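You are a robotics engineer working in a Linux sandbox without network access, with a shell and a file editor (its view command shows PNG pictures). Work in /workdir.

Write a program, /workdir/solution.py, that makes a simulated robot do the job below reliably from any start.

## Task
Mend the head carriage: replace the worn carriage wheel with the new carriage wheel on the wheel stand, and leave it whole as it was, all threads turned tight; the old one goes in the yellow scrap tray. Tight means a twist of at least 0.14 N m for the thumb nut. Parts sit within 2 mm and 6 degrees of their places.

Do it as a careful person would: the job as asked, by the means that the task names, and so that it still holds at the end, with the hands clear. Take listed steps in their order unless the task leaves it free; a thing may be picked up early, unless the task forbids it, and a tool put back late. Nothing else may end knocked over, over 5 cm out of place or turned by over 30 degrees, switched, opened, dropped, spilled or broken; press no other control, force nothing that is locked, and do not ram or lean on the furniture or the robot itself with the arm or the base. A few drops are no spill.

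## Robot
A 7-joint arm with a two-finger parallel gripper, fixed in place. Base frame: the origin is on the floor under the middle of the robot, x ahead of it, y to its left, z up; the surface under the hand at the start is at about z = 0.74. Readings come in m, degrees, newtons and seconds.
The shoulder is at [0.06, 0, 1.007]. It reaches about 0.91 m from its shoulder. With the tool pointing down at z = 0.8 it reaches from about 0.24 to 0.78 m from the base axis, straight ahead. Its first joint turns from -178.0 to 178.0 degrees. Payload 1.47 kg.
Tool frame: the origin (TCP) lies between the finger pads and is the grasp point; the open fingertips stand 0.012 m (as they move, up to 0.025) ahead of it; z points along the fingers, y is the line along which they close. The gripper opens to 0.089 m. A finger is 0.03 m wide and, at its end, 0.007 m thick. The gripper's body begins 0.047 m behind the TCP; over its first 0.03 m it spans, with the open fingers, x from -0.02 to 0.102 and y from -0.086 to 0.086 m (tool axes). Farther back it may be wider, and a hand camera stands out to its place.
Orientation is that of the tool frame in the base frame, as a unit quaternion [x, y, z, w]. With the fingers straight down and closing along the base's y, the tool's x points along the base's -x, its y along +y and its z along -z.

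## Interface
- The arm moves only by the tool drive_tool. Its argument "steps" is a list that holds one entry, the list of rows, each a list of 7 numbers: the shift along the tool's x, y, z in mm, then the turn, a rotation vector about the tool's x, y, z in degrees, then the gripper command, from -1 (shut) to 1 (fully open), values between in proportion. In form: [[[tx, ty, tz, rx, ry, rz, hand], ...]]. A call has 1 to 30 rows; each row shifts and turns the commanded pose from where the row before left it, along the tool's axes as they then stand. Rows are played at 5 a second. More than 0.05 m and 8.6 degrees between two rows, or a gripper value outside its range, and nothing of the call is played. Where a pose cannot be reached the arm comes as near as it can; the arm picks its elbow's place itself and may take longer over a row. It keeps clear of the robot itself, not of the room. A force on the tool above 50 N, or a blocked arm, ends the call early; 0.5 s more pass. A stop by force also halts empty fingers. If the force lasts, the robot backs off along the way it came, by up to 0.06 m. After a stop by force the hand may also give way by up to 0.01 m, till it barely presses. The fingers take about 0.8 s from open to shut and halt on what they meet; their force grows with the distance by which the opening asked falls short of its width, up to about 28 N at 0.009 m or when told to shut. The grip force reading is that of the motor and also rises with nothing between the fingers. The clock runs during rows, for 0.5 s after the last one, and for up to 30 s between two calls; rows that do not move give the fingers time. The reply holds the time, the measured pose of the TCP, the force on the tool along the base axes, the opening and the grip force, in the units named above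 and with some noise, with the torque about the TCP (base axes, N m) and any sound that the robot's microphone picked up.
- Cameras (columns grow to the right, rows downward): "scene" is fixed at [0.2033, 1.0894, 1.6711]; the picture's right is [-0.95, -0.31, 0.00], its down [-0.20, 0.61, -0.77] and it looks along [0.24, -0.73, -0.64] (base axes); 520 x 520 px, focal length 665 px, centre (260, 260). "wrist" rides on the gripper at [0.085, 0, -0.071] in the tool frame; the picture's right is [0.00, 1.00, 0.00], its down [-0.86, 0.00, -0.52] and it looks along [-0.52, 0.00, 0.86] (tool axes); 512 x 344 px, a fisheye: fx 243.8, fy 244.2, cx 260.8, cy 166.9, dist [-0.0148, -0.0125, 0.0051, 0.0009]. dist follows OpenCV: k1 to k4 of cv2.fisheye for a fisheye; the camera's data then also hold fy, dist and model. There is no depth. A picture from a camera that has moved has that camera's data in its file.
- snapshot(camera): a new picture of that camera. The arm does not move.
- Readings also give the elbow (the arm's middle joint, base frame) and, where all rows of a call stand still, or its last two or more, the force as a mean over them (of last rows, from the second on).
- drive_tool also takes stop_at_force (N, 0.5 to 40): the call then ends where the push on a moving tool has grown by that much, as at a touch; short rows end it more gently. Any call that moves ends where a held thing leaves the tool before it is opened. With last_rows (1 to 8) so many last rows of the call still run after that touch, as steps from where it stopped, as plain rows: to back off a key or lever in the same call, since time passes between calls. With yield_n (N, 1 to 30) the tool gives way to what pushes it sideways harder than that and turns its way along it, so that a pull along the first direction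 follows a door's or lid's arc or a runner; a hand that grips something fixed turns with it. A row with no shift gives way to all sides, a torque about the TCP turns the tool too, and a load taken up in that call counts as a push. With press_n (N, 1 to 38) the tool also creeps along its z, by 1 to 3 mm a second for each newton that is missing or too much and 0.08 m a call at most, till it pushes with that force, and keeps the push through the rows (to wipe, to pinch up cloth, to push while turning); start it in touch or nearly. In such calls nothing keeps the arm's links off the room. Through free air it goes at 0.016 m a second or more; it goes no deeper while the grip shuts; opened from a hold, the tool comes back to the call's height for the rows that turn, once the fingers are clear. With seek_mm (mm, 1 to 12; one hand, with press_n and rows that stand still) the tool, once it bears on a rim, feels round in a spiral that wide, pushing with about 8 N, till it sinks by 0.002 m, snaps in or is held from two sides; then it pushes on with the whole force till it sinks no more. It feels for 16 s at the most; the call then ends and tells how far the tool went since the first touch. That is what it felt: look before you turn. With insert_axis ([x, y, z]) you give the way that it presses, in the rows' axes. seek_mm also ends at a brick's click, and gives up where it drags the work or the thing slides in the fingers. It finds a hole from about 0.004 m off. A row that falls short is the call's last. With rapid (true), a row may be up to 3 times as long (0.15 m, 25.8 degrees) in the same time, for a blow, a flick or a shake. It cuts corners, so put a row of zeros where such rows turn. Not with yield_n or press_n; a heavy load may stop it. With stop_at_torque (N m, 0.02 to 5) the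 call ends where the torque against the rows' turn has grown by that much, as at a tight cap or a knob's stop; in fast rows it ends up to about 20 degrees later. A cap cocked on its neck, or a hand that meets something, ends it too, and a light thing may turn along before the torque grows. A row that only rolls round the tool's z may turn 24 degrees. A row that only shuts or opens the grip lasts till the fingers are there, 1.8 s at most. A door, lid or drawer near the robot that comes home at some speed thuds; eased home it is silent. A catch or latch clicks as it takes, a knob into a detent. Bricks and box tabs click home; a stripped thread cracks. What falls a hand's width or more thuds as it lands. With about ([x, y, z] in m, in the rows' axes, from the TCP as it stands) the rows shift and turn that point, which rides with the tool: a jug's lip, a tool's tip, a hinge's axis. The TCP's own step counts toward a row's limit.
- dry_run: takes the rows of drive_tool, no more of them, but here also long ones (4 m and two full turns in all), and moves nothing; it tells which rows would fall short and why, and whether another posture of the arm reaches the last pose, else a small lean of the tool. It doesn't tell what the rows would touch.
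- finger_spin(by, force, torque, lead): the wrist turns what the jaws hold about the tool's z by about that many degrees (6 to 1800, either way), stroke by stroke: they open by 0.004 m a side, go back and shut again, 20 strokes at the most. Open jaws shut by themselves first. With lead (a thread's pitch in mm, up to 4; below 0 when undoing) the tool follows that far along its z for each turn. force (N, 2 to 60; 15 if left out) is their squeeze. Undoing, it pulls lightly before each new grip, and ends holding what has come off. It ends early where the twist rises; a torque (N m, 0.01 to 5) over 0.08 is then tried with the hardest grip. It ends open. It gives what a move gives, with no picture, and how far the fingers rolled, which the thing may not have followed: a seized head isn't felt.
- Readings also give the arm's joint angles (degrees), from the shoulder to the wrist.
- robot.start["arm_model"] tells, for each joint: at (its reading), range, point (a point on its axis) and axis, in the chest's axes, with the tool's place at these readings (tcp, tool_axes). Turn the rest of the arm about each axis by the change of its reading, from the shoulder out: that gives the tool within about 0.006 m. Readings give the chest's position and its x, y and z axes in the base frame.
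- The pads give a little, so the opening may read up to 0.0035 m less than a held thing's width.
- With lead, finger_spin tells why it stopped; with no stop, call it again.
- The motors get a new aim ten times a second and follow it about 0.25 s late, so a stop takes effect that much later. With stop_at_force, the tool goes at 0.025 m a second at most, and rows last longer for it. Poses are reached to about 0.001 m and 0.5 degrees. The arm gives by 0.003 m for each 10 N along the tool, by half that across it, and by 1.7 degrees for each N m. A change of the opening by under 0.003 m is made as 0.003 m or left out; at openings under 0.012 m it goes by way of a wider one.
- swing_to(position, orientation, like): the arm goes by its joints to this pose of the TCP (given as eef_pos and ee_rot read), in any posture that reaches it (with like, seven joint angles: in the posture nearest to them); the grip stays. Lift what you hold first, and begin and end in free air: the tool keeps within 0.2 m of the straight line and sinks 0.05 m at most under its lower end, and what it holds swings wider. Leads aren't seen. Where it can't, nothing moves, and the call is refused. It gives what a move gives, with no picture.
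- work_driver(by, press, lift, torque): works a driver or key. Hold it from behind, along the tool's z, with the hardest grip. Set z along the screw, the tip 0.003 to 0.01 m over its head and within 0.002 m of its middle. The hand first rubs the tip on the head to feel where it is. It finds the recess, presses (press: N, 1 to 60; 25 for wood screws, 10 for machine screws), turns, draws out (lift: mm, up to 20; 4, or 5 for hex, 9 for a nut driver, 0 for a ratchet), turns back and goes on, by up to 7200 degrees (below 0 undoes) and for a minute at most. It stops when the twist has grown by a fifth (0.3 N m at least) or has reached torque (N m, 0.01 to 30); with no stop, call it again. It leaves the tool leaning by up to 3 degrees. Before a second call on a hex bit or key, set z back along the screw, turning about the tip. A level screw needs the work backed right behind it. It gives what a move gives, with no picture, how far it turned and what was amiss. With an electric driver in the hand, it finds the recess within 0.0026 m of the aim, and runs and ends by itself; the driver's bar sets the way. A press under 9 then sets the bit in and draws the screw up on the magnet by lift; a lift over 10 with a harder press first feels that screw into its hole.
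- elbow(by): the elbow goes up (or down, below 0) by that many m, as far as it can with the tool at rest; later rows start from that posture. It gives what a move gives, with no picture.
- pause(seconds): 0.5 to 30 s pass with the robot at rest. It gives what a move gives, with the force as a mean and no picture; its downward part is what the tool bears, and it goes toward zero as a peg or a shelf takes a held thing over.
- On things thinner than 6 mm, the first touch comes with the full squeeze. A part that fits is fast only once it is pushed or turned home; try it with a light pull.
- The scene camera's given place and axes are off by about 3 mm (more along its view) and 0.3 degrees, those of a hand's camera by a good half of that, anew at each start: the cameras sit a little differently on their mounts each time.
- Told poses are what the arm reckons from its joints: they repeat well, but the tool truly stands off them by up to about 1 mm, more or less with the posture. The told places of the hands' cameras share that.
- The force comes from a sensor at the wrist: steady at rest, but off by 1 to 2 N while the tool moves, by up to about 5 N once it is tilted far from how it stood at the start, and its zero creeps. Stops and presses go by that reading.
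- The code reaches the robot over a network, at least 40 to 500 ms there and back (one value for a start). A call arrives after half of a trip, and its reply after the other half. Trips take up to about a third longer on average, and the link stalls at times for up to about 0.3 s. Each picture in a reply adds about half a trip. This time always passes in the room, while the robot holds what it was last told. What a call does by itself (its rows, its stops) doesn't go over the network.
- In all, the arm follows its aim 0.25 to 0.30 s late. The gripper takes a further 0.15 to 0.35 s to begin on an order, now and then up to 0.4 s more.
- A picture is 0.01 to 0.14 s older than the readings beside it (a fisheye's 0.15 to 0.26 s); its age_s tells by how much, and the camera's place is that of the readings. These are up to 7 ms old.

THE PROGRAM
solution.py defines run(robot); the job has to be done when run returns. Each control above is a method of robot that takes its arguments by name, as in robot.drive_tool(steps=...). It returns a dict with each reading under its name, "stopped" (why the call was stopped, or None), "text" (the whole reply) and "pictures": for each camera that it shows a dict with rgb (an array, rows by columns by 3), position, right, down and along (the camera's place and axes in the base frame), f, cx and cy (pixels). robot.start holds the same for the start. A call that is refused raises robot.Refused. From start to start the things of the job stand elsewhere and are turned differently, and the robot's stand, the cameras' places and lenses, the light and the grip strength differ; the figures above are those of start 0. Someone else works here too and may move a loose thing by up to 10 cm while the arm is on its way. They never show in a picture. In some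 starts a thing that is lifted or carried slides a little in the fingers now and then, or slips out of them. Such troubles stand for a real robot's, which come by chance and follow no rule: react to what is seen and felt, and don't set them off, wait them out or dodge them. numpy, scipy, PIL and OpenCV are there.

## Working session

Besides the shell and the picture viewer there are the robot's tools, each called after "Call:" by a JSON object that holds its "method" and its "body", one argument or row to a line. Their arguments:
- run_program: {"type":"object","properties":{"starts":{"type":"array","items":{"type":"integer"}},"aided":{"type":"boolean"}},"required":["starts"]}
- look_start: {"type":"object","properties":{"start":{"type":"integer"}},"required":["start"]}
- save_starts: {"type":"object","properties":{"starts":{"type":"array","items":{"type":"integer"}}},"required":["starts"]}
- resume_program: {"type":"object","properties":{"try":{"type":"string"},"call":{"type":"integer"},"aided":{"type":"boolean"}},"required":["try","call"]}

Start 0 reads:
time: 0.0
eef_pos: [0.3853, 0.1661, 1.0739]
ee_rot: [0.001, 1.0, -0.001, 0.0]
force: [0.1, 0.0, 0.1]
wrist_torque: [0.0, 0.01, 0.0]
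width: 0.0887
finger_force: 0.1
joint angles: [64.3, -26.1, -29.2, 120.8, -12.5, 82.5, -140.6]
elbow: [0.0452, -0.09, 1.29]
chest position: [0.0001, -0.0, 1.0068]
chest axes: [[1.0, -0.0004, 0.0], [0.0004, 1.0, 0.0], [0.0, 0.0, 1.0]]
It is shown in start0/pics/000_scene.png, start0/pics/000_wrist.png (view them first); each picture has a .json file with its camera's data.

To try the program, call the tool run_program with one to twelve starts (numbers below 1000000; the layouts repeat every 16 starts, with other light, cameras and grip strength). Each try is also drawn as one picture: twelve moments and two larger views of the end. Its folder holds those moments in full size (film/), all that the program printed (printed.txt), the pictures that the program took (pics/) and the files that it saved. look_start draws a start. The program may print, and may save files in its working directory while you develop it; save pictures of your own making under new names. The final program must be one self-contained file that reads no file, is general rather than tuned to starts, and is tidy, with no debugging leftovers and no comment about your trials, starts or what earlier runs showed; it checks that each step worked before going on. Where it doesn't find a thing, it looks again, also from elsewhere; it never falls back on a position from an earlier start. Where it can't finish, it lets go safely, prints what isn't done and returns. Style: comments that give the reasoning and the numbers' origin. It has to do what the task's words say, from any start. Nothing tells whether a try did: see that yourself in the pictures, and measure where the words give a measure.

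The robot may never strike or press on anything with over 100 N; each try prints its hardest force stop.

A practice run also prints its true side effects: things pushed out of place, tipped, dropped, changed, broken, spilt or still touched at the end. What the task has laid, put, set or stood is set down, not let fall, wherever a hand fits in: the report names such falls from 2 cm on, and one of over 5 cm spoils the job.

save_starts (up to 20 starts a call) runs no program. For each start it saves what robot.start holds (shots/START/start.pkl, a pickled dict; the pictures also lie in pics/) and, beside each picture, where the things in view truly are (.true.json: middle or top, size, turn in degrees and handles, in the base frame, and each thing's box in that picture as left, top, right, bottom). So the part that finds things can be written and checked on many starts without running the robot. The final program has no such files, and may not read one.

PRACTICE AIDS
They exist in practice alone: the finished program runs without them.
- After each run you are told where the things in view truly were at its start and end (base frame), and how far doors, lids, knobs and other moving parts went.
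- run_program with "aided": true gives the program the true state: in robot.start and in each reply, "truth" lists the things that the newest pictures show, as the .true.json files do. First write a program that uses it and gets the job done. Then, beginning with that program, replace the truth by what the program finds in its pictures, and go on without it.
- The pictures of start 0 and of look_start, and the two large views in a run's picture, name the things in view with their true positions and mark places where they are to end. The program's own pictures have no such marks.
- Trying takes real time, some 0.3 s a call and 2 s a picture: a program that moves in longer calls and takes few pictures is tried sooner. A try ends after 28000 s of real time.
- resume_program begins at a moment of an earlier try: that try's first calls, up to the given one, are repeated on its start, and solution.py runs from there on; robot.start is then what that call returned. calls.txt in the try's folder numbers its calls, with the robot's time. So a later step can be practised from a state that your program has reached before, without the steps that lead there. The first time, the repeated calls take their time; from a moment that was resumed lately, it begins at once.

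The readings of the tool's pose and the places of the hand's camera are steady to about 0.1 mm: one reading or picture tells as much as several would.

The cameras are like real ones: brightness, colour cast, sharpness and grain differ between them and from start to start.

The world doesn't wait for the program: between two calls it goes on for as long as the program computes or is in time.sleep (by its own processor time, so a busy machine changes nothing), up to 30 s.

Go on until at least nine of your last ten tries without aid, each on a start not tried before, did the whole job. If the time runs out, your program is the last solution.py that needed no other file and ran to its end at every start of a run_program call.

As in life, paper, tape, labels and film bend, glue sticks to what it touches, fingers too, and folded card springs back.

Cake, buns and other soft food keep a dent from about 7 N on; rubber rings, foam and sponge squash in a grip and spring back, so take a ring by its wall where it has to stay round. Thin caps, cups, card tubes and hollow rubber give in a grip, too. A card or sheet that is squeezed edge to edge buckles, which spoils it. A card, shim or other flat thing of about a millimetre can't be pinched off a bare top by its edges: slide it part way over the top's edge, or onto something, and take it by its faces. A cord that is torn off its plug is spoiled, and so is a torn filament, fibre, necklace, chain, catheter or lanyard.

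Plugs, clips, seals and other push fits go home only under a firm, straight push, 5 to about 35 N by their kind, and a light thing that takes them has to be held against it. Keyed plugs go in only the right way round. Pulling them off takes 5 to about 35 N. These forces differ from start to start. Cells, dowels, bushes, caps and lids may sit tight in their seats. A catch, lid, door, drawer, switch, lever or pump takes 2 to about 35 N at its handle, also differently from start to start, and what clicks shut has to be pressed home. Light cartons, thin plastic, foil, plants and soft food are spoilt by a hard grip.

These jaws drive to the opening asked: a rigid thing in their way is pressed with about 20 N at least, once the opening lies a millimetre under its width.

```bash
cd /workdir; ls -laR . | head -50; cat start0/pics/*.json; nproc; free -g; python3 -V; pip list 2>/dev/null | head -60
```

```text
.:
total 16
drwxr-xr-x  4 agent agent 4096 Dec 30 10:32 .
drwxr-xr-x 22 root  root  4096 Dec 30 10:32 ..
drwxr-xr-x  2 agent agent 4096 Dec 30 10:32 pics
drwxr-xr-x  3 agent agent 4096 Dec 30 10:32 start0

./pics:
total 8
drwxr-xr-x 2 agent agent 4096 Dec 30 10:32 .
drwxr-xr-x 4 agent agent 4096 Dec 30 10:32 ..

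./start0:
total 12
drwxr-xr-x 3 agent agent 4096 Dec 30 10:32 .
drwxr-xr-x 4 agent agent 4096 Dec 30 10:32 ..
drwxr-xr-x 2 agent agent 4096 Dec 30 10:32 pics

./start0/pics:
total 624
drwxr-xr-x 2 agent agent   4096 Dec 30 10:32 .
drwxr-xr-x 3 agent agent   4096 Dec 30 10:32 ..
-rw-r--r-- 1 agent agent    198 Jan  1  1970 000_scene.json
-rw-r--r-- 1 agent agent 363004 Jan  1  1970 000_scene.png
-rw-r--r-- 1 agent agent    273 Jan  1  1970 000_wrist.json
-rw-r--r-- 1 agent agent 254244 Jan  1  1970 000_wrist.png
{"position": [0.2033, 1.0894, 1.6711], "right": [-0.951, -0.3091, 0.0], "down": [-0.1979, 0.6087, -0.7683], "along": [0.2375, -0.7307, -0.6401], "f": 664.9, "cx": 260.0, "cy": 260.0, "age_s": 0.033}{"position": [0.2998, 0.1668, 1.1442], "right": [0.0009, 1.0, 0.0001], "down": [0.8552, -0.0008, 0.5183], "along": [0.5183, -0.0004, -0.8552], "f": 243.8, "cx": 260.8, "cy": 166.9, "fy": 244.2, "dist": [-0.0148, -0.0125, 0.0051, 0.0009], "model": "fisheye", "age_s": 0.201}2
               total        used        free      shared  buff/cache   available
Mem:               3           0           3           0           0           3
Swap:              0           0           0
Python 3.13.15
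```

View /workdir/start0/pics/000_scene.png

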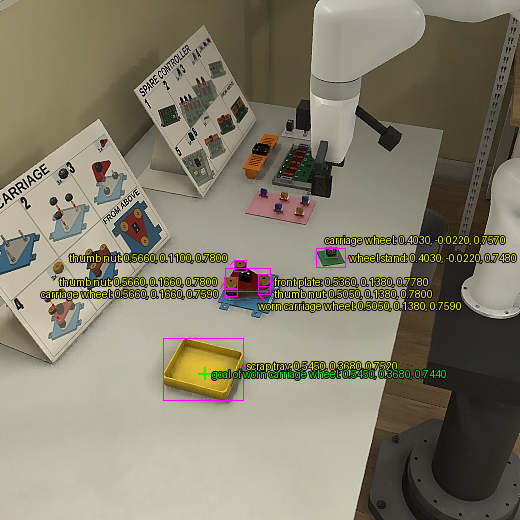

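View /workdir/start0/pics/000_wrist.png

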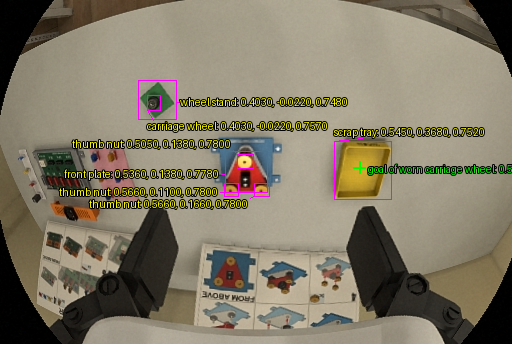

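Call:
{"method": "save_starts", "body": {
  "starts": [0,1,2,3,4,5,6,7,8,9,10,11,12,13,14,15]
}}

```text
shots/0: start.pkl, pics/000_scene.true.json, pics/000_wrist.true.json
shots/1: start.pkl, pics/000_scene.true.json, pics/000_wrist.true.json
shots/2: start.pkl, pics/000_scene.true.json, pics/000_wrist.true.json
shots/3: start.pkl, pics/000_scene.true.json, pics/000_wrist.true.json
shots/4: start.pkl, pics/000_scene.true.json, pics/000_wrist.true.json
shots/5: start.pkl, pics/000_scene.true.json, pics/000_wrist.true.json
shots/6: start.pkl, pics/000_scene.true.json, pics/000_wrist.true.json
shots/7: start.pkl, pics/000_scene.true.json, pics/000_wrist.true.json
shots/8: start.pkl, pics/000_scene.true.json, pics/000_wrist.true.json
shots/9: start.pkl, pics/000_scene.true.json, pics/000_wrist.true.json
shots/10: start.pkl, pics/000_scene.true.json, pics/000_wrist.true.json
shots/11: start.pkl, pics/000_scene.true.json, pics/000_wrist.true.json
shots/12: start.pkl, pics/000_scene.true.json, pics/000_wrist.true.json
shots/13: start.pkl, pics/000_scene.true.json, pics/000_wrist.true.json
shots/14: start.pkl, pics/000_scene.true.json, pics/000_wrist.true.json
shots/15: start.pkl, pics/000_scene.true.json, pics/000_wrist.true.json
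```

```bash
cd /workdir; ls -R shots/0; cat shots/0/pics/000_scene.true.json; echo; cat shots/0/pics/000_wrist.true.json; python3 -c "
import pickle
d=pickle.load(open('shots/0/start.pkl','rb'))
for k,v in d.items():
    if k=='pictures':
        for c,p in v.items():
            print(c,{a:(b if a!='rgb' else b.shape) for a,b in p.items()})
    else: print(k,repr(v))
"; python3 -c "import cv2,scipy,numpy,PIL;print(cv2.__version__,scipy.__version__,numpy.__version__)"; python3 -c "import matplotlib"
```

```text
shots/0:
pics
start.pkl

shots/0/pics:
000_scene.json
000_scene.png
000_scene.true.json
000_wrist.json
000_wrist.png
000_wrist.true.json
{"time_s": 0.0, "things": [{"name": "carriage wheel", "centre": [0.566, 0.166, 0.759], "size": [0.024, 0.024, 0.01], "yaw": -90.0, "tilt": 0, "foot_top_z": [0.754, 0.764], "box": [225, 289, 237, 296]}, {"name": "carriage wheel", "centre": [0.403, -0.022, 0.757], "size": [0.024, 0.024, 0.01], "yaw": -59.0, "tilt": 0, "foot_top_z": [0.752, 0.762], "box": [325, 247, 337, 257]}, {"name": "front plate", "centre": [0.536, 0.138, 0.778], "size": [0.08, 0.085, 0.027], "yaw": -90.0, "tilt": 0, "foot_top_z": [0.764, 0.791], "box": [225, 268, 270, 291]}, {"name": "thumb nut", "centre": [0.566, 0.166, 0.78], "size": [0.025, 0.025, 0.014], "yaw": -90.0, "tilt": 0, "foot_top_z": [0.773, 0.787], "box": [224, 277, 237, 288]}, {"name": "thumb nut", "centre": [0.566, 0.11, 0.78], "size": [0.025, 0.025, 0.014], "yaw": -90.0, "tilt": 0, "foot_top_z": [0.773, 0.787], "box": [234, 260, 246, 271]}, {"name": "thumb nut", "centre": [0.505, 0.138, 0.78], "size": [0.025, 0.025, 0.014], "yaw": -90.0, "tilt": 0, "foot_top_z": [0.773, 0.787], "box": [258, 274, 270, 286]}, {"name": "worn carriage wheel", "centre": [0.505, 0.138, 0.759], "size": [0.024, 0.024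, 0.01], "yaw": -90.0, "tilt": 0, "foot_top_z": [0.754, 0.764], "box": [258, 286, 270, 294]}, {"name": "yellow scrap tray", "top": [0.545, 0.368, 0.744], "size": [0.088, 0.108], "yaw": -90.0}, {"name": "wheel stand", "centre": [0.403, -0.022, 0.748], "size": [0.05, 0.05, 0.017], "yaw": -59.0, "tilt": 0, "foot_top_z": [0.74, 0.757], "box": [316, 248, 345, 267]}, {"name": "scrap tray", "centre": [0.545, 0.368, 0.752], "size": [0.1, 0.12, 0.025], "yaw": -90.0, "tilt": 0, "foot_top_z": [0.74, 0.765], "box": [163, 338, 243, 400]}]}
{"time_s": 0.0, "things": [{"name": "carriage wheel", "centre": [0.566, 0.166, 0.759], "size": [0.024, 0.024, 0.01], "yaw": -90.0, "tilt": 0, "foot_top_z": [0.754, 0.764]}, {"name": "carriage wheel", "centre": [0.403, -0.022, 0.757], "size": [0.024, 0.024, 0.01], "yaw": -59.0, "tilt": 0, "foot_top_z": [0.752, 0.762], "box": [147, 95, 160, 110]}, {"name": "front plate", "centre": [0.536, 0.138, 0.778], "size": [0.08, 0.085, 0.027], "yaw": -90.0, "tilt": 0, "foot_top_z": [0.764, 0.791], "box": [225, 151, 267, 192]}, {"name": "thumb nut", "centre": [0.566, 0.166, 0.78], "size": [0.025, 0.025, 0.014], "yaw": -90.0, "tilt": 0, "foot_top_z": [0.773, 0.787], "box": [254, 183, 269, 196]}, {"name": "thumb nut", "centre": [0.566, 0.11, 0.78], "size": [0.025, 0.025, 0.014], "yaw": -90.0, "tilt": 0, "foot_top_z": [0.773, 0.787], "box": [224, 183, 238, 196]}, {"name": "thumb nut", "centre": [0.505, 0.138, 0.78], "size": [0.025, 0.025, 0.014], "yaw": -90.0, "tilt": 0, "foot_top_z": [0.773, 0.787], "box": [237, 154, 253, 168]}, {"name": "worn carriage wheel", "centre": [0.505, 0.138, 0.759], "size": [0.024, 0.024, 0.01], "yaw": -90.0, "tilt": 0, "foot_top_z": [0.754, 0.764]}, {"name": "yellow scrap tray", "top": [0.545, 0.368, 0.744], "size": [0.088, 0.108], "yaw":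 -90.0}, {"name": "wheel stand", "centre": [0.403, -0.022, 0.748], "size": [0.05, 0.05, 0.017], "yaw": -59.0, "tilt": 0, "foot_top_z": [0.74, 0.757], "box": [138, 80, 176, 119]}, {"name": "scrap tray", "centre": [0.545, 0.368, 0.752], "size": [0.1, 0.12, 0.025], "yaw": -90.0, "tilt": 0, "foot_top_z": [0.74, 0.765], "box": [334, 141, 391, 199]}]}stopped None
text 'time: 0.0\neef_pos: [0.3853, 0.1661, 1.0739]\nee_rot: [0.001, 1.0, -0.001, 0.0]\nforce: [0.1, 0.0, 0.1]\nwrist_torque: [0.0, 0.01, 0.0]\nwidth: 0.0887\nfinger_force: 0.1\njoint angles: [64.3, -26.1, -29.2, 120.8, -12.5, 82.5, -140.6]\nelbow: [0.0452, -0.09, 1.29]\nchest position: [0.0001, -0.0, 1.0068]\nchest axes: [[1.0, -0.0004, 0.0], [0.0004, 1.0, 0.0], [0.0, 0.0, 1.0]]'
time 0.0
eef_pos [0.3853, 0.1661, 1.0739]
ee_rot [0.001, 1.0, -0.001, 0.0]
force [0.1, 0.0, 0.1]
wrist_torque [0.0, 0.01, 0.0]
width 0.0887
finger_force 0.1
joint angles [64.3, -26.1, -29.2, 120.8, -12.5, 82.5, -140.6]
elbow [0.0452, -0.09, 1.29]
chest position [0.0001, -0.0, 1.0068]
chest axes [[1.0, -0.0004, 0.0], [0.0004, 1.0, 0.0], [0.0, 0.0, 1.0]]
scene {'position': array([0.2033, 1.0894, 1.6711]), 'right': array([-0.951 , -0.3091,  0.    ]), 'down': array([-0.1979,  0.6087, -0.7683]), 'along': array([ 0.2375, -0.7307, -0.6401]), 'f': 664.9, 'cx': 260.0, 'cy': 260.0, 'age_s': 0.033, 'rgb': (520, 520, 3)}
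wrist {'position': array([0.2998, 0.1668, 1.1442]), 'right': array([9.e-04, 1.e+00, 1.e-04]), 'down': array([ 8.552e-01, -8.000e-04,  5.183e-01]), 'along': array([ 5.183e-01, -4.000e-04, -8.552e-01]), 'f': 243.8, 'cx': 260.8, 'cy': 166.9, 'fy': 244.2, 'dist': array([-0.0148, -0.0125,  0.0051,  0.0009]), 'model': 'fisheye', 'age_s': 0.201, 'rgb': (344, 512, 3)}
arm_model {'at': [64.26, -26.06, -29.17, 120.81, -12.54, 82.5, -140.62], 'range': [[-175.0, 175.0], [-116.0, 118.0], [-175.0, 175.0], [-3.0, 181.0], [-175.0, 175.0], [-95.0, 178.0], [-175.0, 175.0]], 'point': [[0.06, 0.0, 0.0], [0.06, 0.0, 0.0], [0.0041, -0.1159, 0.2632], [0.045, -0.09, 0.2834], [0.3261, 0.1183, 0.3136], [0.3261, 0.1183, 0.3136], [0.385, 0.1664, 0.2166]], 'axis': [[0.0, 0.0, 1.0], [-0.9008, 0.4342, 0.0], [-0.1908, -0.3957, 0.8983], [-0.5964, 0.7736, 0.2141], [0.7673, 0.6278, -0.1308], [-0.6333, 0.7739, -0.0012], [0.0006, -0.001, -1.0]], 'slides': [False, False, False, False, False, False, False], 'tcp': [0.3851, 0.1662, 0.0668], 'tool_axes': [[-1.0, 0.0015, -0.0006], [0.0015, 1.0, -0.001], [0.0006, -0.001, -1.0]]}
4.12.0 1.16.1 2.3.5Traceback (most recent call last):
  File "<string>", line 1, in <module>
    import matplotlib
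ModuleNotFoundError: No module named 'matplotlib'
```

```bash
cd /workdir; mkdir -p tmp; cat > tmp/a.py <<'E'
import pickle,json,numpy as np,cv2
ims=[];ws=[]
for s in range(16):
    d=pickle.load(open(f'shots/{s}/start.pkl','rb'))
    print(s,d['eef_pos'],d['ee_rot'],d['joint angles'],d['chest position'], d['pictures']['scene']['position'], d['pictures']['wrist']['f'])
    T={}
    for c in ('scene','wrist'):
        for t in json.load(open(f'shots/{s}/pics/000_{c}.true.json'))['things']:
            T[(t['name'],tuple(t.get('centre',t.get('top'))))]=t
    for k,t in sorted(T.items()): print('    ',k,t['size'],t['yaw'])
    ims.append(d['pictures']['scene']['rgb']);ws.append(d['pictures']['wrist']['rgb'])
for n,a in (('s',ims),('w',ws)):
  for j in range(2):
    b=a[j*8:j*8+8]
    if n=='s':
        g=np.vstack([np.hstack(b[i*4:i*4+4]) for i in range(2)])
    else:
        g=np.vstack([np.hstack(b[i*3:i*3+3]+[np.zeros_like(b[0])]*(3-len(b[i*3:i*3+3]))) for i in range(3)])
    cv2.imwrite(f'tmp/{n}{j}.png',g[...,::-1])
E
python3 tmp/a.py
```

```text
0 [0.3853, 0.1661, 1.0739] [0.001, 1.0, -0.001, 0.0] [64.3, -26.1, -29.2, 120.8, -12.5, 82.5, -140.6] [0.0001, -0.0, 1.0068] [0.2033 1.0894 1.6711] 243.8
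     ('carriage wheel', (0.403, -0.022, 0.757)) [0.024, 0.024, 0.01] -59.0
     ('carriage wheel', (0.566, 0.166, 0.759)) [0.024, 0.024, 0.01] -90.0
     ('front plate', (0.536, 0.138, 0.778)) [0.08, 0.085, 0.027] -90.0
     ('scrap tray', (0.545, 0.368, 0.752)) [0.1, 0.12, 0.025] -90.0
     ('thumb nut', (0.505, 0.138, 0.78)) [0.025, 0.025, 0.014] -90.0
     ('thumb nut', (0.566, 0.11, 0.78)) [0.025, 0.025, 0.014] -90.0
     ('thumb nut', (0.566, 0.166, 0.78)) [0.025, 0.025, 0.014] -90.0
     ('wheel stand', (0.403, -0.022, 0.748)) [0.05, 0.05, 0.017] -59.0
     ('worn carriage wheel', (0.505, 0.138, 0.759)) [0.024, 0.024, 0.01] -90.0
     ('yellow scrap tray', (0.545, 0.368, 0.744)) [0.088, 0.108] -90.0
1 [0.4155, 0.2031, 1.067] [0.0, 1.0, 0.0, 0.0] [65.2, -16.0, -30.6, 114.5, -8.2, 79.5, -142.9] [-0.0001, 0.0001, 1.0069] [ 0.2668 -0.4093  1.4846] 243.8
     ('carriage wheel', (0.466, -0.012, 0.757)) [0.024, 0.024, 0.01] -91.0
     ('carriage wheel', (0.616, 0.06, 0.759)) [0.024, 0.024, 0.01] -90.0
     ('front plate', (0.586, 0.088, 0.778)) [0.08, 0.085, 0.027] -90.0
     ('scrap tray', (0.595, 0.318, 0.752)) [0.1, 0.12, 0.025] -90.0
     ('thumb nut', (0.555, 0.088, 0.78)) [0.025, 0.025, 0.014] -90.0
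     ('thumb nut', (0.616, 0.06, 0.78)) [0.025, 0.025, 0.014] -90.0
     ('thumb nut', (0.616, 0.116, 0.78)) [0.025, 0.025, 0.014] -90.0
     ('wheel stand', (0.466, -0.012, 0.748)) [0.05, 0.05, 0.017] -91.0
     ('worn carriage wheel', (0.555, 0.088, 0.759)) [0.024, 0.024, 0.01] -90.0
     ('yellow scrap tray', (0.595, 0.318, 0.744)) [0.088, 0.108] -90.0
2 [0.4035, -0.1458, 1.0824] [0.0, 1.0, 0.0, -0.001] [-37.0, -20.8, 11.3, 118.2, 4.0, 82.3, 153.2] [-0.0002, -0.0, 1.007] [0.0652 0.4816 1.8429] 243.8
     ('carriage wheel', (0.619, -0.117, 0.757)) [0.024, 0.024, 0.01] -107.0
     ('carriage wheel', (0.766, 0.016, 0.759)) [0.024, 0.024, 0.01] -90.0
     ('front plate', (0.736, -0.012, 0.778)) [0.08, 0.085, 0.027] -90.0
     ('thumb nut', (0.705, -0.012, 0.78)) [0.025, 0.025, 0.014] -90.0
     ('thumb nut', (0.766, -0.04, 0.78)) [0.025, 0.025, 0.014] -90.0
     ('thumb nut', (0.766, 0.016, 0.78)) [0.025, 0.025, 0.014] -90.0
     ('wheel stand', (0.619, -0.117, 0.748)) [0.05, 0.05, 0.017] -107.0
     ('worn carriage wheel', (0.705, -0.012, 0.759)) [0.024, 0.024, 0.01] -90.0
     ('yellow scrap tray', (0.745, 0.218, 0.744)) [0.088, 0.108] -90.0
3 [0.35, 0.1582, 1.0231] [0.0, 1.0, -0.002, -0.002] [59.7, -32.3, -24.8, 134.3, -13.3, 76.2, -138.3] [0.0002, -0.0, 1.007] [ 0.5155 -0.467   1.3136] 243.8
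     ('carriage wheel', (0.7, 0.017, 0.757)) [0.024, 0.024, 0.01] -103.0
     ('carriage wheel', (0.716, 0.11, 0.759)) [0.024, 0.024, 0.01] -90.0
     ('front plate', (0.686, 0.138, 0.778)) [0.08, 0.085, 0.027] -90.0
     ('thumb nut', (0.655, 0.138, 0.78)) [0.025, 0.025, 0.014] -90.0
     ('thumb nut', (0.716, 0.11, 0.78)) [0.025, 0.025, 0.014] -90.0
     ('thumb nut', (0.716, 0.166, 0.78)) [0.025, 0.025, 0.014] -90.0
     ('worn carriage wheel', (0.655, 0.138, 0.759)) [0.024, 0.024, 0.01] -90.0
     ('yellow scrap tray', (0.695, 0.368, 0.744)) [0.088, 0.108] -90.0
4 [0.4586, 0.1979, 1.0586] [0.002, 1.0, -0.001, 0.0] [34.6, -6.7, -7.6, 109.2, -1.0, 77.5, -152.6] [0.0001, -0.0001, 1.0071] [ 0.088  -0.3253  1.4337] 243.8
     ('carriage wheel', (0.523, -0.087, 0.757)) [0.024, 0.024, 0.01] -115.0
     ('carriage wheel', (0.666, 0.01, 0.759)) [0.024, 0.024, 0.01] -90.0
     ('front plate', (0.636, 0.038, 0.778)) [0.08, 0.085, 0.027] -90.0
     ('scrap tray', (0.645, 0.268, 0.752)) [0.1, 0.12, 0.025] -90.0
     ('thumb nut', (0.605, 0.038, 0.78)) [0.025, 0.025, 0.014] -90.0
     ('thumb nut', (0.666, 0.01, 0.78)) [0.025, 0.025, 0.014] -90.0
     ('thumb nut', (0.666, 0.066, 0.78)) [0.025, 0.025, 0.014] -90.0
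     ('wheel stand', (0.523, -0.087, 0.748)) [0.05, 0.05, 0.017] -115.0
     ('worn carriage wheel', (0.605, 0.038, 0.759)) [0.024, 0.024, 0.01] -90.0
     ('yellow scrap tray', (0.645, 0.268, 0.744)) [0.088, 0.108] -90.0
5 [0.3099, 0.3491, 1.0024] [0.001, 1.0, 0.0, 0.0] [54.1, -8.9, 0.3, 120.7, 0.0, 68.2, -125.5] [0.0, 0.0, 1.0069] [0.399  0.8057 1.3344] 243.8
     ('carriage wheel', (0.658, -0.082, 0.757)) [0.024, 0.024, 0.01] -105.0
     ('carriage wheel', (0.716, 0.116, 0.759)) [0.024, 0.024, 0.01] -90.0
     ('front plate', (0.686, 0.088, 0.778)) [0.08, 0.085, 0.027] -90.0
     ('thumb nut', (0.655, 0.088, 0.78)) [0.025, 0.025, 0.014] -90.0
     ('thumb nut', (0.716, 0.06, 0.78)) [0.025, 0.025, 0.014] -90.0
     ('thumb nut', (0.716, 0.116, 0.78)) [0.025, 0.025, 0.014] -90.0
     ('worn carriage wheel', (0.655, 0.088, 0.759)) [0.024, 0.024, 0.01] -90.0
     ('yellow scrap tray', (0.695, 0.318, 0.744)) [0.088, 0.108] -90.0
6 [0.4401, 0.2815, 1.0209] [0.0, 1.0, 0.0, 0.0] [36.4, -1.0, 0.1, 109.2, 0.0, 71.8, -143.5] [0.0002, 0.0002, 1.0071] [ 0.3559 -0.3293  1.504 ] 243.8
     ('carriage wheel', (0.628, -0.079, 0.757)) [0.024, 0.024, 0.01] -65.0
     ('carriage wheel', (0.666, 0.01, 0.759)) [0.024, 0.024, 0.01] -90.0
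     ('front plate', (0.636, 0.038, 0.778)) [0.08, 0.085, 0.027] -90.0
     ('scrap tray', (0.645, 0.268, 0.752)) [0.1, 0.12, 0.025] -90.0
     ('thumb nut', (0.605, 0.038, 0.78)) [0.025, 0.025, 0.014] -90.0
     ('thumb nut', (0.666, 0.01, 0.78)) [0.025, 0.025, 0.014] -90.0
     ('thumb nut', (0.666, 0.066, 0.78)) [0.025, 0.025, 0.014] -90.0
     ('worn carriage wheel', (0.605, 0.038, 0.759)) [0.024, 0.024, 0.01] -90.0
     ('yellow scrap tray', (0.645, 0.268, 0.744)) [0.088, 0.108] -90.0
7 [0.3827, -0.0833, 1.0828] [0.0, 1.0, 0.0, -0.001] [-89.7, -51.8, 45.7, 121.5, 34.6, 98.3, 128.4] [-0.0001, 0.0, 1.0071] [-0.1999  0.7893  1.4931] 243.8
     ('blue stepper driver', (0.658, -0.195, 0.755)) [0.016, 0.02, 0.023] -90.0
     ('carriage wheel', (0.628, -0.023, 0.757)) [0.024, 0.024, 0.01] -113.0
     ('carriage wheel', (0.716, 0.166, 0.759)) [0.024, 0.024, 0.01] -90.0
     ('front plate', (0.686, 0.138, 0.778)) [0.08, 0.085, 0.027] -90.0
     ('gold stepper driver', (0.658, -0.145, 0.755)) [0.016, 0.02, 0.023] -90.0
     ('thumb nut', (0.655, 0.138, 0.78)) [0.025, 0.025, 0.014] -90.0
     ('thumb nut', (0.716, 0.11, 0.78)) [0.025, 0.025, 0.014] -90.0
     ('thumb nut', (0.716, 0.166, 0.78)) [0.025, 0.025, 0.014] -90.0
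     ('wheel stand', (0.628, -0.023, 0.748)) [0.05, 0.05, 0.017] -113.0
     ('worn carriage wheel', (0.655, 0.138, 0.759)) [0.024, 0.024, 0.01] -90.0
     ('yellow scrap tray', (0.695, 0.368, 0.744)) [0.088, 0.108] -90.0
8 [0.454, -0.0908, 1.0496] [0.001, 1.0, 0.001, 0.0] [-97.6, -44.2, 60.4, 115.8, 37.3, 90.0, 134.0] [0.0, -0.0001, 1.007] [0.5294 0.5949 1.4896] 243.8
     ('blue stepper driver', (0.658, -0.345, 0.755)) [0.016, 0.02, 0.023] -90.0
     ('blue stepper driver', (0.71, -0.295, 0.755)) [0.016, 0.02, 0.023] -90.0
     ('carriage wheel', (0.716, 0.016, 0.759)) [0.024, 0.024, 0.01] -90.0
     ('carriage wheel', (0.782, -0.16, 0.757)) [0.024, 0.024, 0.01] -105.0
     ('front plate', (0.686, -0.012, 0.778)) [0.08, 0.085, 0.027] -90.0
     ('gold stepper driver', (0.658, -0.295, 0.755)) [0.016, 0.02, 0.023] -90.0
     ('thumb nut', (0.655, -0.012, 0.78)) [0.025, 0.025, 0.014] -90.0
     ('thumb nut', (0.716, -0.04, 0.78)) [0.025, 0.025, 0.014] -90.0
     ('thumb nut', (0.716, 0.016, 0.78)) [0.025, 0.025, 0.014] -90.0
     ('worn carriage wheel', (0.655, -0.012, 0.759)) [0.024, 0.024, 0.01] -90.0
     ('yellow scrap tray', (0.695, 0.218, 0.744)) [0.088, 0.108] -90.0
9 [0.4166, 0.0722, 1.0232] [0.001, 1.0, 0.0, 0.0] [84.3, -45.7, -53.4, 127.0, -35.1, 85.5, -135.6] [-0.0001, -0.0, 1.007] [ 0.3165 -0.3535  1.5236] 243.8
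     ('carriage wheel', (0.616, 0.01, 0.759)) [0.024, 0.024, 0.01] -90.0
     ('carriage wheel', (0.65, -0.086, 0.757)) [0.024, 0.024, 0.01] -74.0
     ('front plate', (0.586, 0.038, 0.778)) [0.08, 0.085, 0.027] -90.0
     ('gold stepper driver', (0.558, -0.245, 0.755)) [0.016, 0.02, 0.023] -90.0
     ('scrap tray', (0.595, 0.268, 0.752)) [0.1, 0.12, 0.025] -90.0
     ('thumb nut', (0.555, 0.038, 0.78)) [0.025, 0.025, 0.014] -90.0
     ('thumb nut', (0.616, 0.01, 0.78)) [0.025, 0.025, 0.014] -90.0
     ('thumb nut', (0.616, 0.066, 0.78)) [0.025, 0.025, 0.014] -90.0
     ('wheel stand', (0.65, -0.086, 0.748)) [0.05, 0.05, 0.017] -74.0
     ('worn carriage wheel', (0.555, 0.038, 0.759)) [0.024, 0.024, 0.01] -90.0
     ('yellow scrap tray', (0.595, 0.268, 0.744)) [0.088, 0.108] -90.0
10 [0.4448, -0.0129, 1.0649] [0.001, 1.0, 0.0, 0.0] [78.3, -44.5, -55.4, 116.8, -35.2, 91.9, -148.9] [0.0001, 0.0001, 1.0067] [ 0.2445 -0.4408  1.3869] 243.8
     ('carriage wheel', (0.582, -0.135, 0.757)) [0.024, 0.024, 0.01] -57.0
     ('carriage wheel', (0.666, -0.04, 0.759)) [0.024, 0.024, 0.01] -90.0
     ('front plate', (0.636, -0.012, 0.778)) [0.08, 0.085, 0.027] -90.0
     ('gold stepper driver', (0.608, -0.295, 0.755)) [0.016, 0.02, 0.023] -90.0
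     ('scrap tray', (0.645, 0.218, 0.752)) [0.1, 0.12, 0.025] -90.0
     ('thumb nut', (0.605, -0.012, 0.78)) [0.025, 0.025, 0.014] -90.0
     ('thumb nut', (0.666, -0.04, 0.78)) [0.025, 0.025, 0.014] -90.0
     ('thumb nut', (0.666, 0.016, 0.78)) [0.025, 0.025, 0.014] -90.0
     ('wheel stand', (0.582, -0.135, 0.748)) [0.05, 0.05, 0.017] -57.0
     ('worn carriage wheel', (0.605, -0.012, 0.759)) [0.024, 0.024, 0.01] -90.0
     ('yellow scrap tray', (0.645, 0.218, 0.744)) [0.088, 0.108] -90.0
11 [0.4251, 0.3228, 1.0453] [0.0, 1.0, 0.0, 0.0] [39.5, 1.5, 2.0, 102.2, -0.1, 76.2, -138.5] [0.0, -0.0001, 1.007] [ 0.3246 -0.3426  1.5332] 243.8
     ('carriage wheel', (0.616, 0.06, 0.759)) [0.024, 0.024, 0.01] -90.0
     ('carriage wheel', (0.616, 0.116, 0.759)) [0.024, 0.024, 0.01] -90.0
     ('carriage wheel', (0.711, -0.085, 0.757)) [0.024, 0.024, 0.01] -64.0
     ('front plate', (0.586, 0.088, 0.778)) [0.08, 0.085, 0.027] -90.0
     ('scrap tray', (0.595, 0.318, 0.752)) [0.1, 0.12, 0.025] -90.0
     ('thumb nut', (0.555, 0.088, 0.78)) [0.025, 0.025, 0.014] -90.0
     ('thumb nut', (0.616, 0.06, 0.78)) [0.025, 0.025, 0.014] -90.0
     ('thumb nut', (0.616, 0.116, 0.78)) [0.025, 0.025, 0.014] -90.0
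     ('worn carriage wheel', (0.555, 0.088, 0.759)) [0.024, 0.024, 0.01] -90.0
     ('yellow scrap tray', (0.595, 0.318, 0.744)) [0.088, 0.108] -90.0
12 [0.4597, -0.0572, 1.0191] [0.0, 1.0, 0.0, 0.0] [-94.8, -49.0, 62.6, 119.9, 42.1, 88.5, 135.5] [-0.0, 0.0001, 1.0069] [0.3637 0.5734 1.4242] 243.8
     ('antistatic mat', (0.66, -0.32, 0.742)) [0.1, 0.15, 0.004] -90.0
     ('blue stepper driver', (0.608, -0.345, 0.755)) [0.016, 0.02, 0.023] -90.0
     ('blue stepper driver', (0.66, -0.295, 0.755)) [0.016, 0.02, 0.023] -90.0
     ('carriage wheel', (0.632, -0.226, 0.757)) [0.024, 0.024, 0.01] -97.0
     ('carriage wheel', (0.666, 0.016, 0.759)) [0.024, 0.024, 0.01] -90.0
     ('front plate', (0.636, -0.012, 0.778)) [0.08, 0.085, 0.027] -90.0
     ('gold stepper driver', (0.608, -0.295, 0.755)) [0.016, 0.02, 0.023] -90.0
     ('gold stepper driver', (0.66, -0.345, 0.755)) [0.016, 0.02, 0.023] -90.0
     ('scrap tray', (0.645, 0.218, 0.752)) [0.1, 0.12, 0.025] -90.0
     ('thumb nut', (0.605, -0.012, 0.78)) [0.025, 0.025, 0.014] -90.0
     ('thumb nut', (0.666, -0.04, 0.78)) [0.025, 0.025, 0.014] -90.0
     ('thumb nut', (0.666, 0.016, 0.78)) [0.025, 0.025, 0.014] -90.0
     ('wheel stand', (0.632, -0.226, 0.748)) [0.05, 0.05, 0.017] -97.0
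     ('worn carriage wheel', (0.605, -0.012, 0.759)) [0.024, 0.024, 0.01] -90.0
     ('yellow scrap tray', (0.645, 0.218, 0.744)) [0.088, 0.108] -90.0
13 [0.4681, 0.0452, 1.0331] [-0.001, 1.0, -0.001, 0.002] [87.6, -39.2, -61.9, 117.9, -34.3, 84.3, -144.1] [0.0002, 0.0001, 1.0069] [0.4401 0.7055 1.3751] 243.8
     ('carriage wheel', (0.716, 0.066, 0.759)) [0.024, 0.024, 0.01] -90.0
     ('carriage wheel', (0.753, -0.1, 0.757)) [0.024, 0.024, 0.01] -108.0
     ('front plate', (0.686, 0.038, 0.778)) [0.08, 0.085, 0.027] -90.0
     ('gold stepper driver', (0.658, -0.245, 0.755)) [0.016, 0.02, 0.023] -90.0
     ('scrap tray', (0.695, 0.268, 0.752)) [0.1, 0.12, 0.025] -90.0
     ('thumb nut', (0.655, 0.038, 0.78)) [0.025, 0.025, 0.014] -90.0
     ('thumb nut', (0.716, 0.01, 0.78)) [0.025, 0.025, 0.014] -90.0
     ('thumb nut', (0.716, 0.066, 0.78)) [0.025, 0.025, 0.014] -90.0
     ('wheel stand', (0.753, -0.1, 0.748)) [0.05, 0.05, 0.017] -108.0
     ('worn carriage wheel', (0.655, 0.038, 0.759)) [0.024, 0.024, 0.01] -90.0
     ('yellow scrap tray', (0.695, 0.268, 0.744)) [0.088, 0.108] -90.0
14 [0.4235, 0.1861, 1.0508] [-0.001, 1.0, -0.001, 0.0] [77.7, -19.8, -43.1, 117.1, -13.7, 78.0, -140.8] [-0.0001, 0.0001, 1.007] [0.1173 1.0937 1.498 ] 243.8
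     ('carriage wheel', (0.599, -0.046, 0.757)) [0.024, 0.024, 0.01] -109.0
     ('carriage wheel', (0.616, 0.166, 0.759)) [0.024, 0.024, 0.01] -90.0
     ('front plate', (0.586, 0.138, 0.778)) [0.08, 0.085, 0.027] -90.0
     ('scrap tray', (0.595, 0.368, 0.752)) [0.1, 0.12, 0.025] -90.0
     ('thumb nut', (0.555, 0.138, 0.78)) [0.025, 0.025, 0.014] -90.0
     ('thumb nut', (0.616, 0.11, 0.78)) [0.025, 0.025, 0.014] -90.0
     ('thumb nut', (0.616, 0.166, 0.78)) [0.025, 0.025, 0.014] -90.0
     ('wheel stand', (0.599, -0.046, 0.748)) [0.05, 0.05, 0.017] -109.0
     ('worn carriage wheel', (0.555, 0.138, 0.759)) [0.024, 0.024, 0.01] -90.0
     ('yellow scrap tray', (0.595, 0.368, 0.744)) [0.088, 0.108] -90.0
15 [0.4459, 0.2939, 1.0041] [0.0, 1.0, 0.0, 0.0] [32.8, 1.7, 4.5, 108.9, -0.2, 69.5, -142.6] [-0.0001, -0.0, 1.007] [0.3853 0.6973 1.4238] 243.8
     ('carriage wheel', (0.616, 0.166, 0.759)) [0.024, 0.024, 0.01] -90.0
     ('carriage wheel', (0.647, -0.045, 0.757)) [0.024, 0.024, 0.01] -128.0
     ('front plate', (0.586, 0.138, 0.778)) [0.08, 0.085, 0.027] -90.0
     ('scrap tray', (0.607, 0.266, 0.752)) [0.1, 0.12, 0.025] -71.0
     ('thumb nut', (0.555, 0.138, 0.78)) [0.025, 0.025, 0.014] -90.0
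     ('thumb nut', (0.616, 0.11, 0.78)) [0.025, 0.025, 0.014] -90.0
     ('thumb nut', (0.616, 0.166, 0.78)) [0.025, 0.025, 0.014] -90.0
     ('worn carriage wheel', (0.555, 0.138, 0.759)) [0.024, 0.024, 0.01] -90.0
     ('yellow scrap tray', (0.607, 0.266, 0.744)) [0.088, 0.108] -71.0
```

View /workdir/tmp/s0.png

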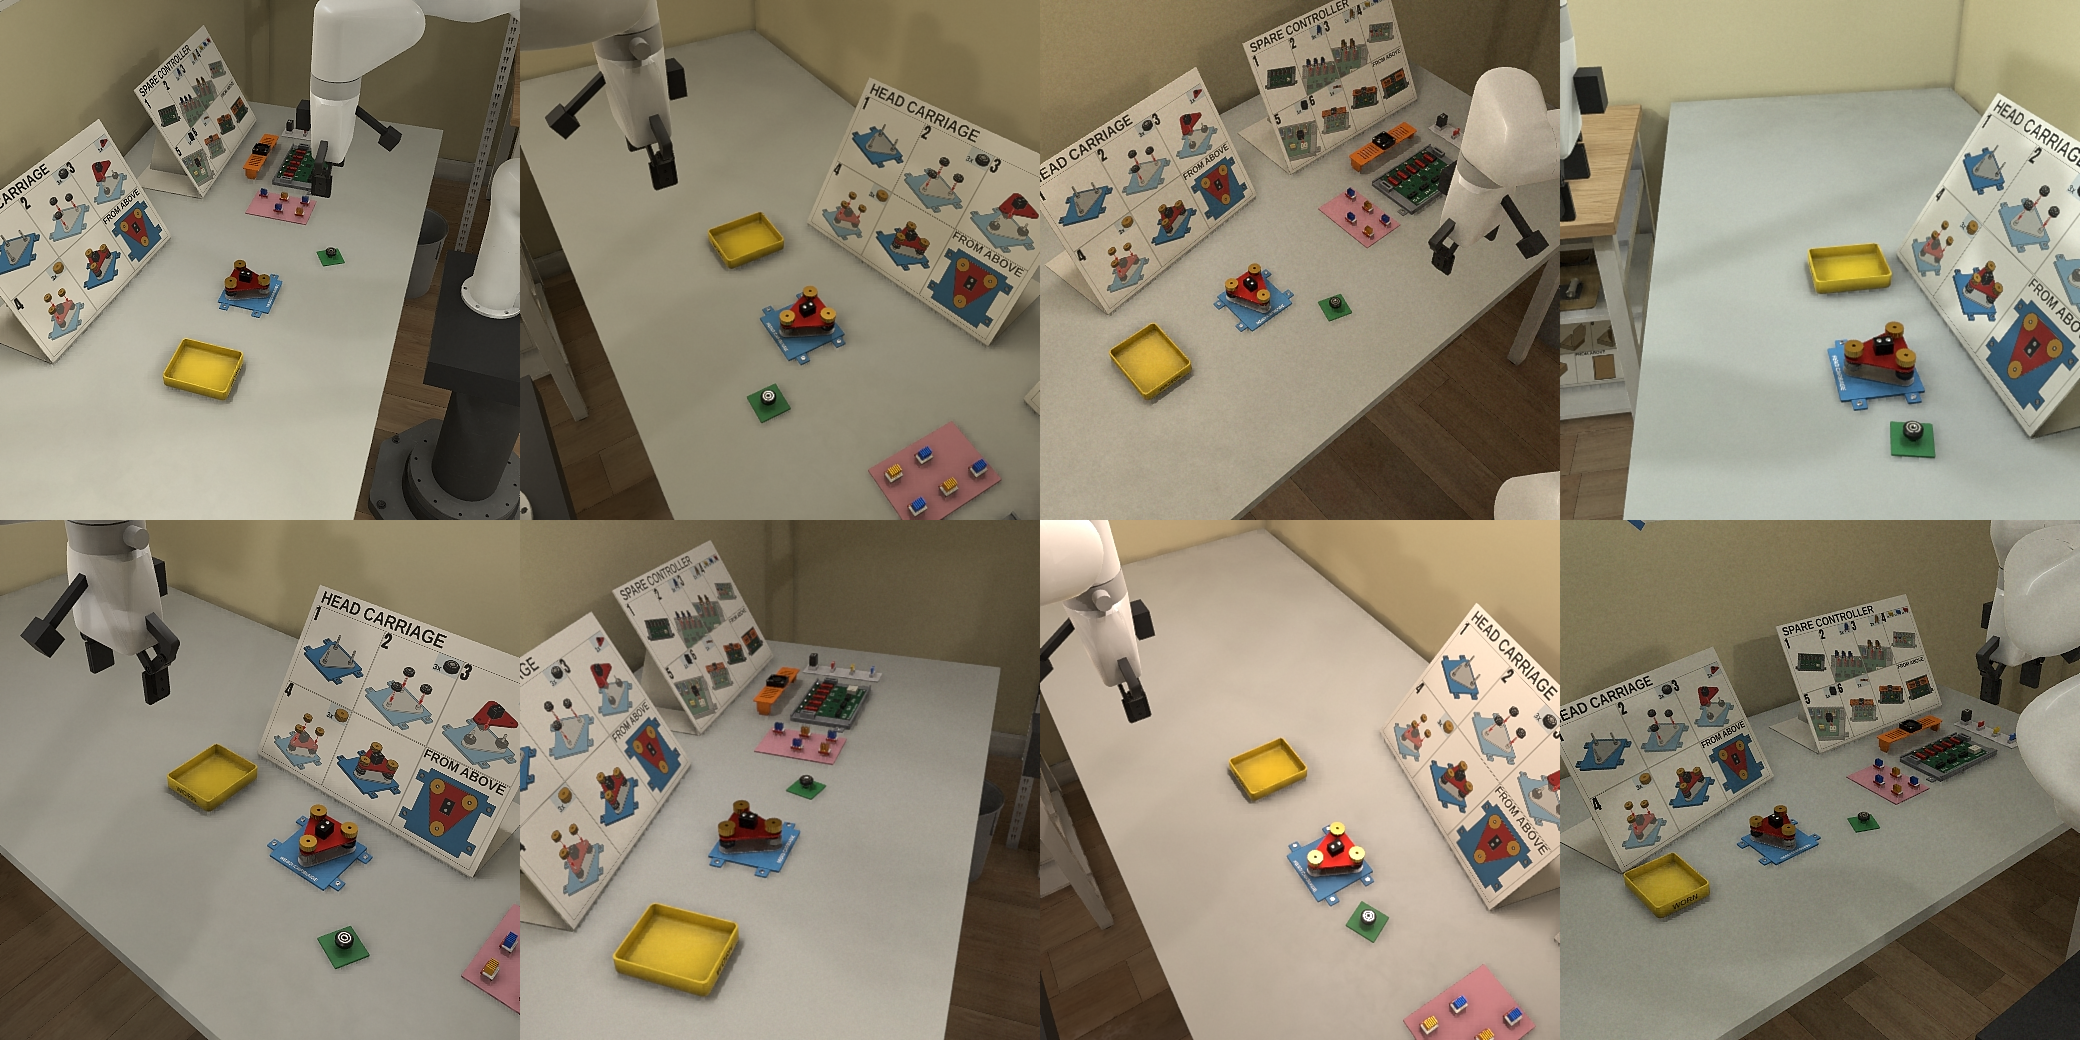

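View /workdir/tmp/w0.png

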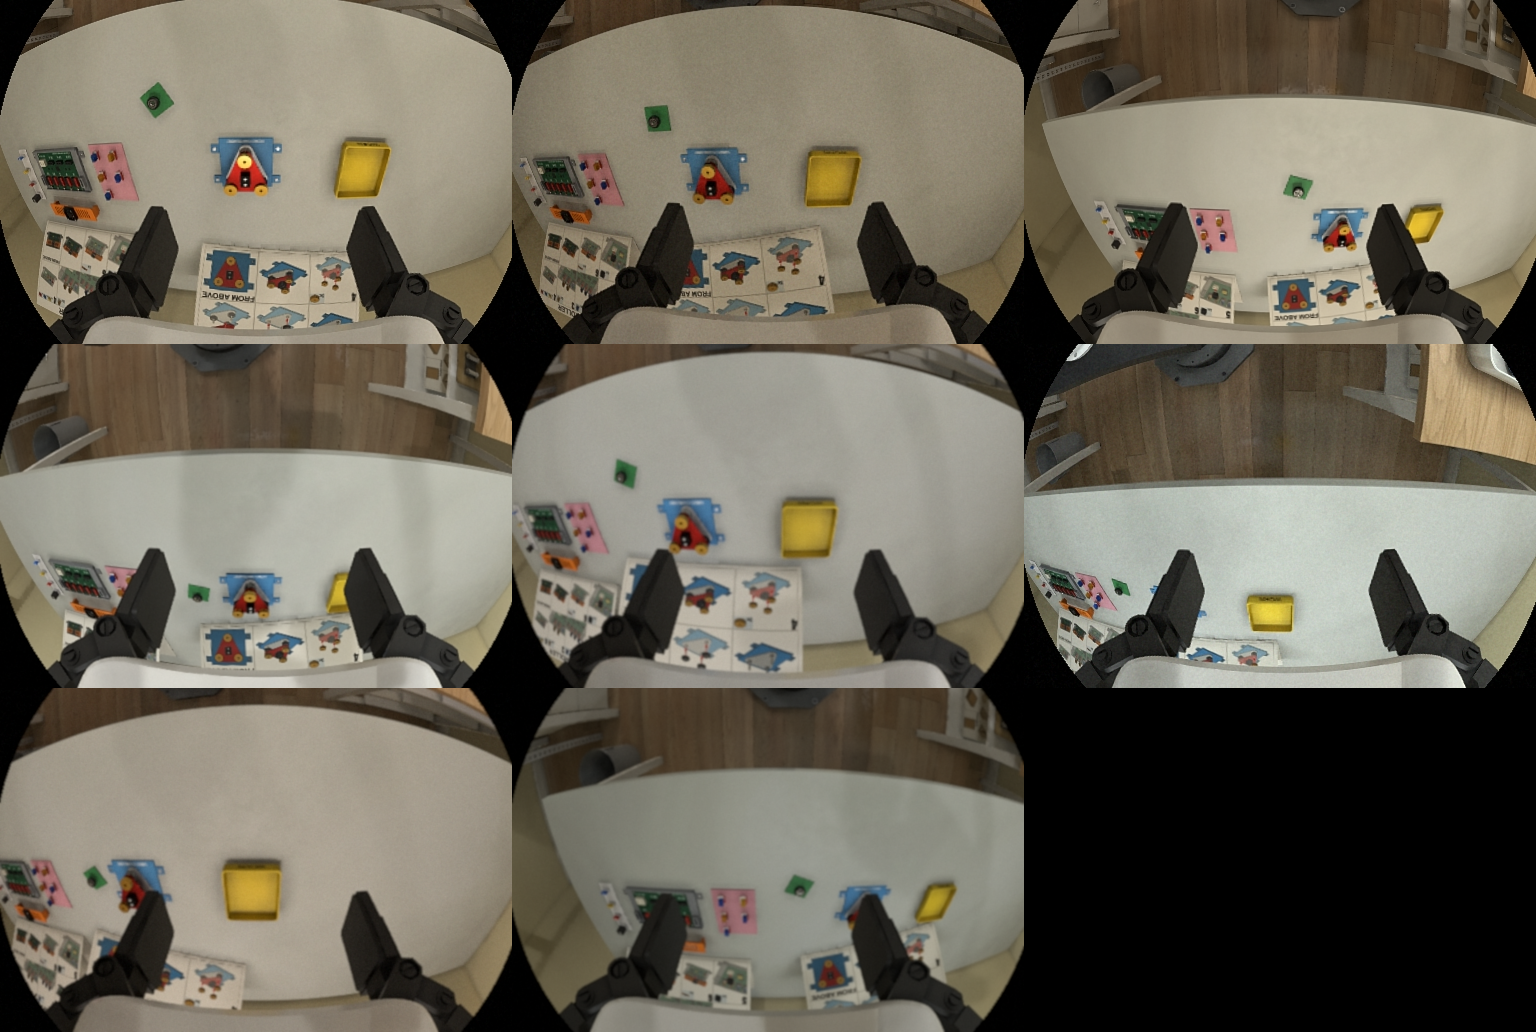

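View /workdir/tmp/w1.png

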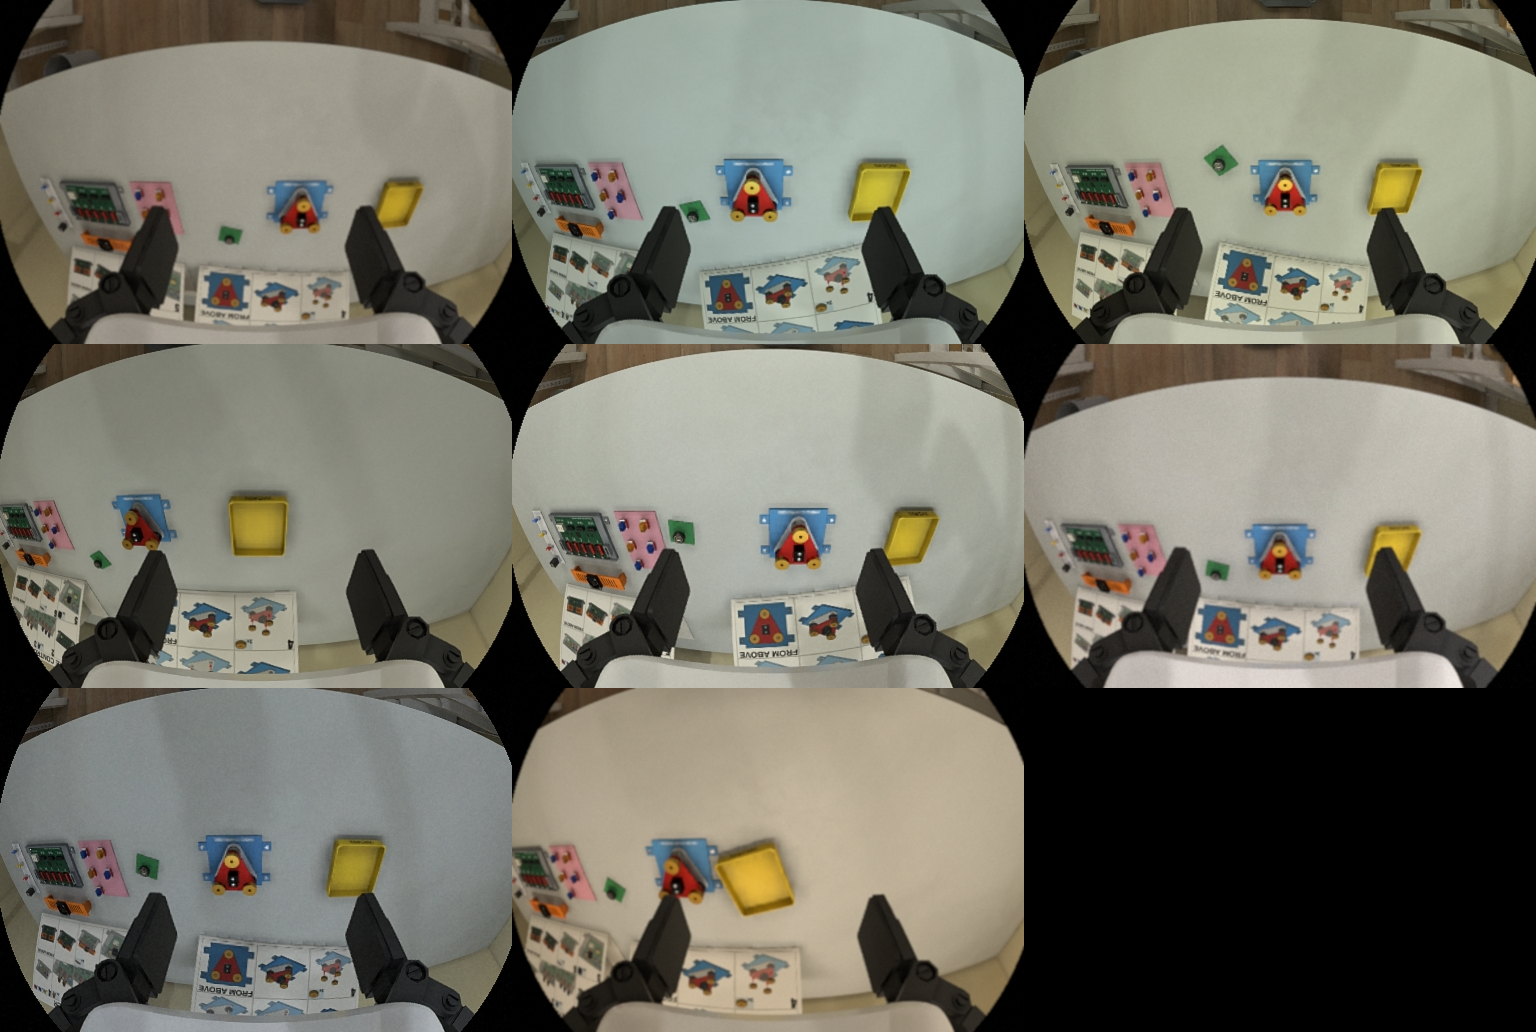

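```bash
cd /workdir; ls; python3 - <<'E'
import pickle,cv2,numpy as np
d=pickle.load(open('shots/4/start.pkl','rb'))
a=d['pictures']['scene']['rgb']
b=cv2.resize(a[60:380,240:520],None,fx=4,fy=4,interpolation=cv2.INTER_CUBIC)
cv2.imwrite('tmp/b.png',b[...,::-1])
E
```

```text
pics
shots
start0
tmp
```

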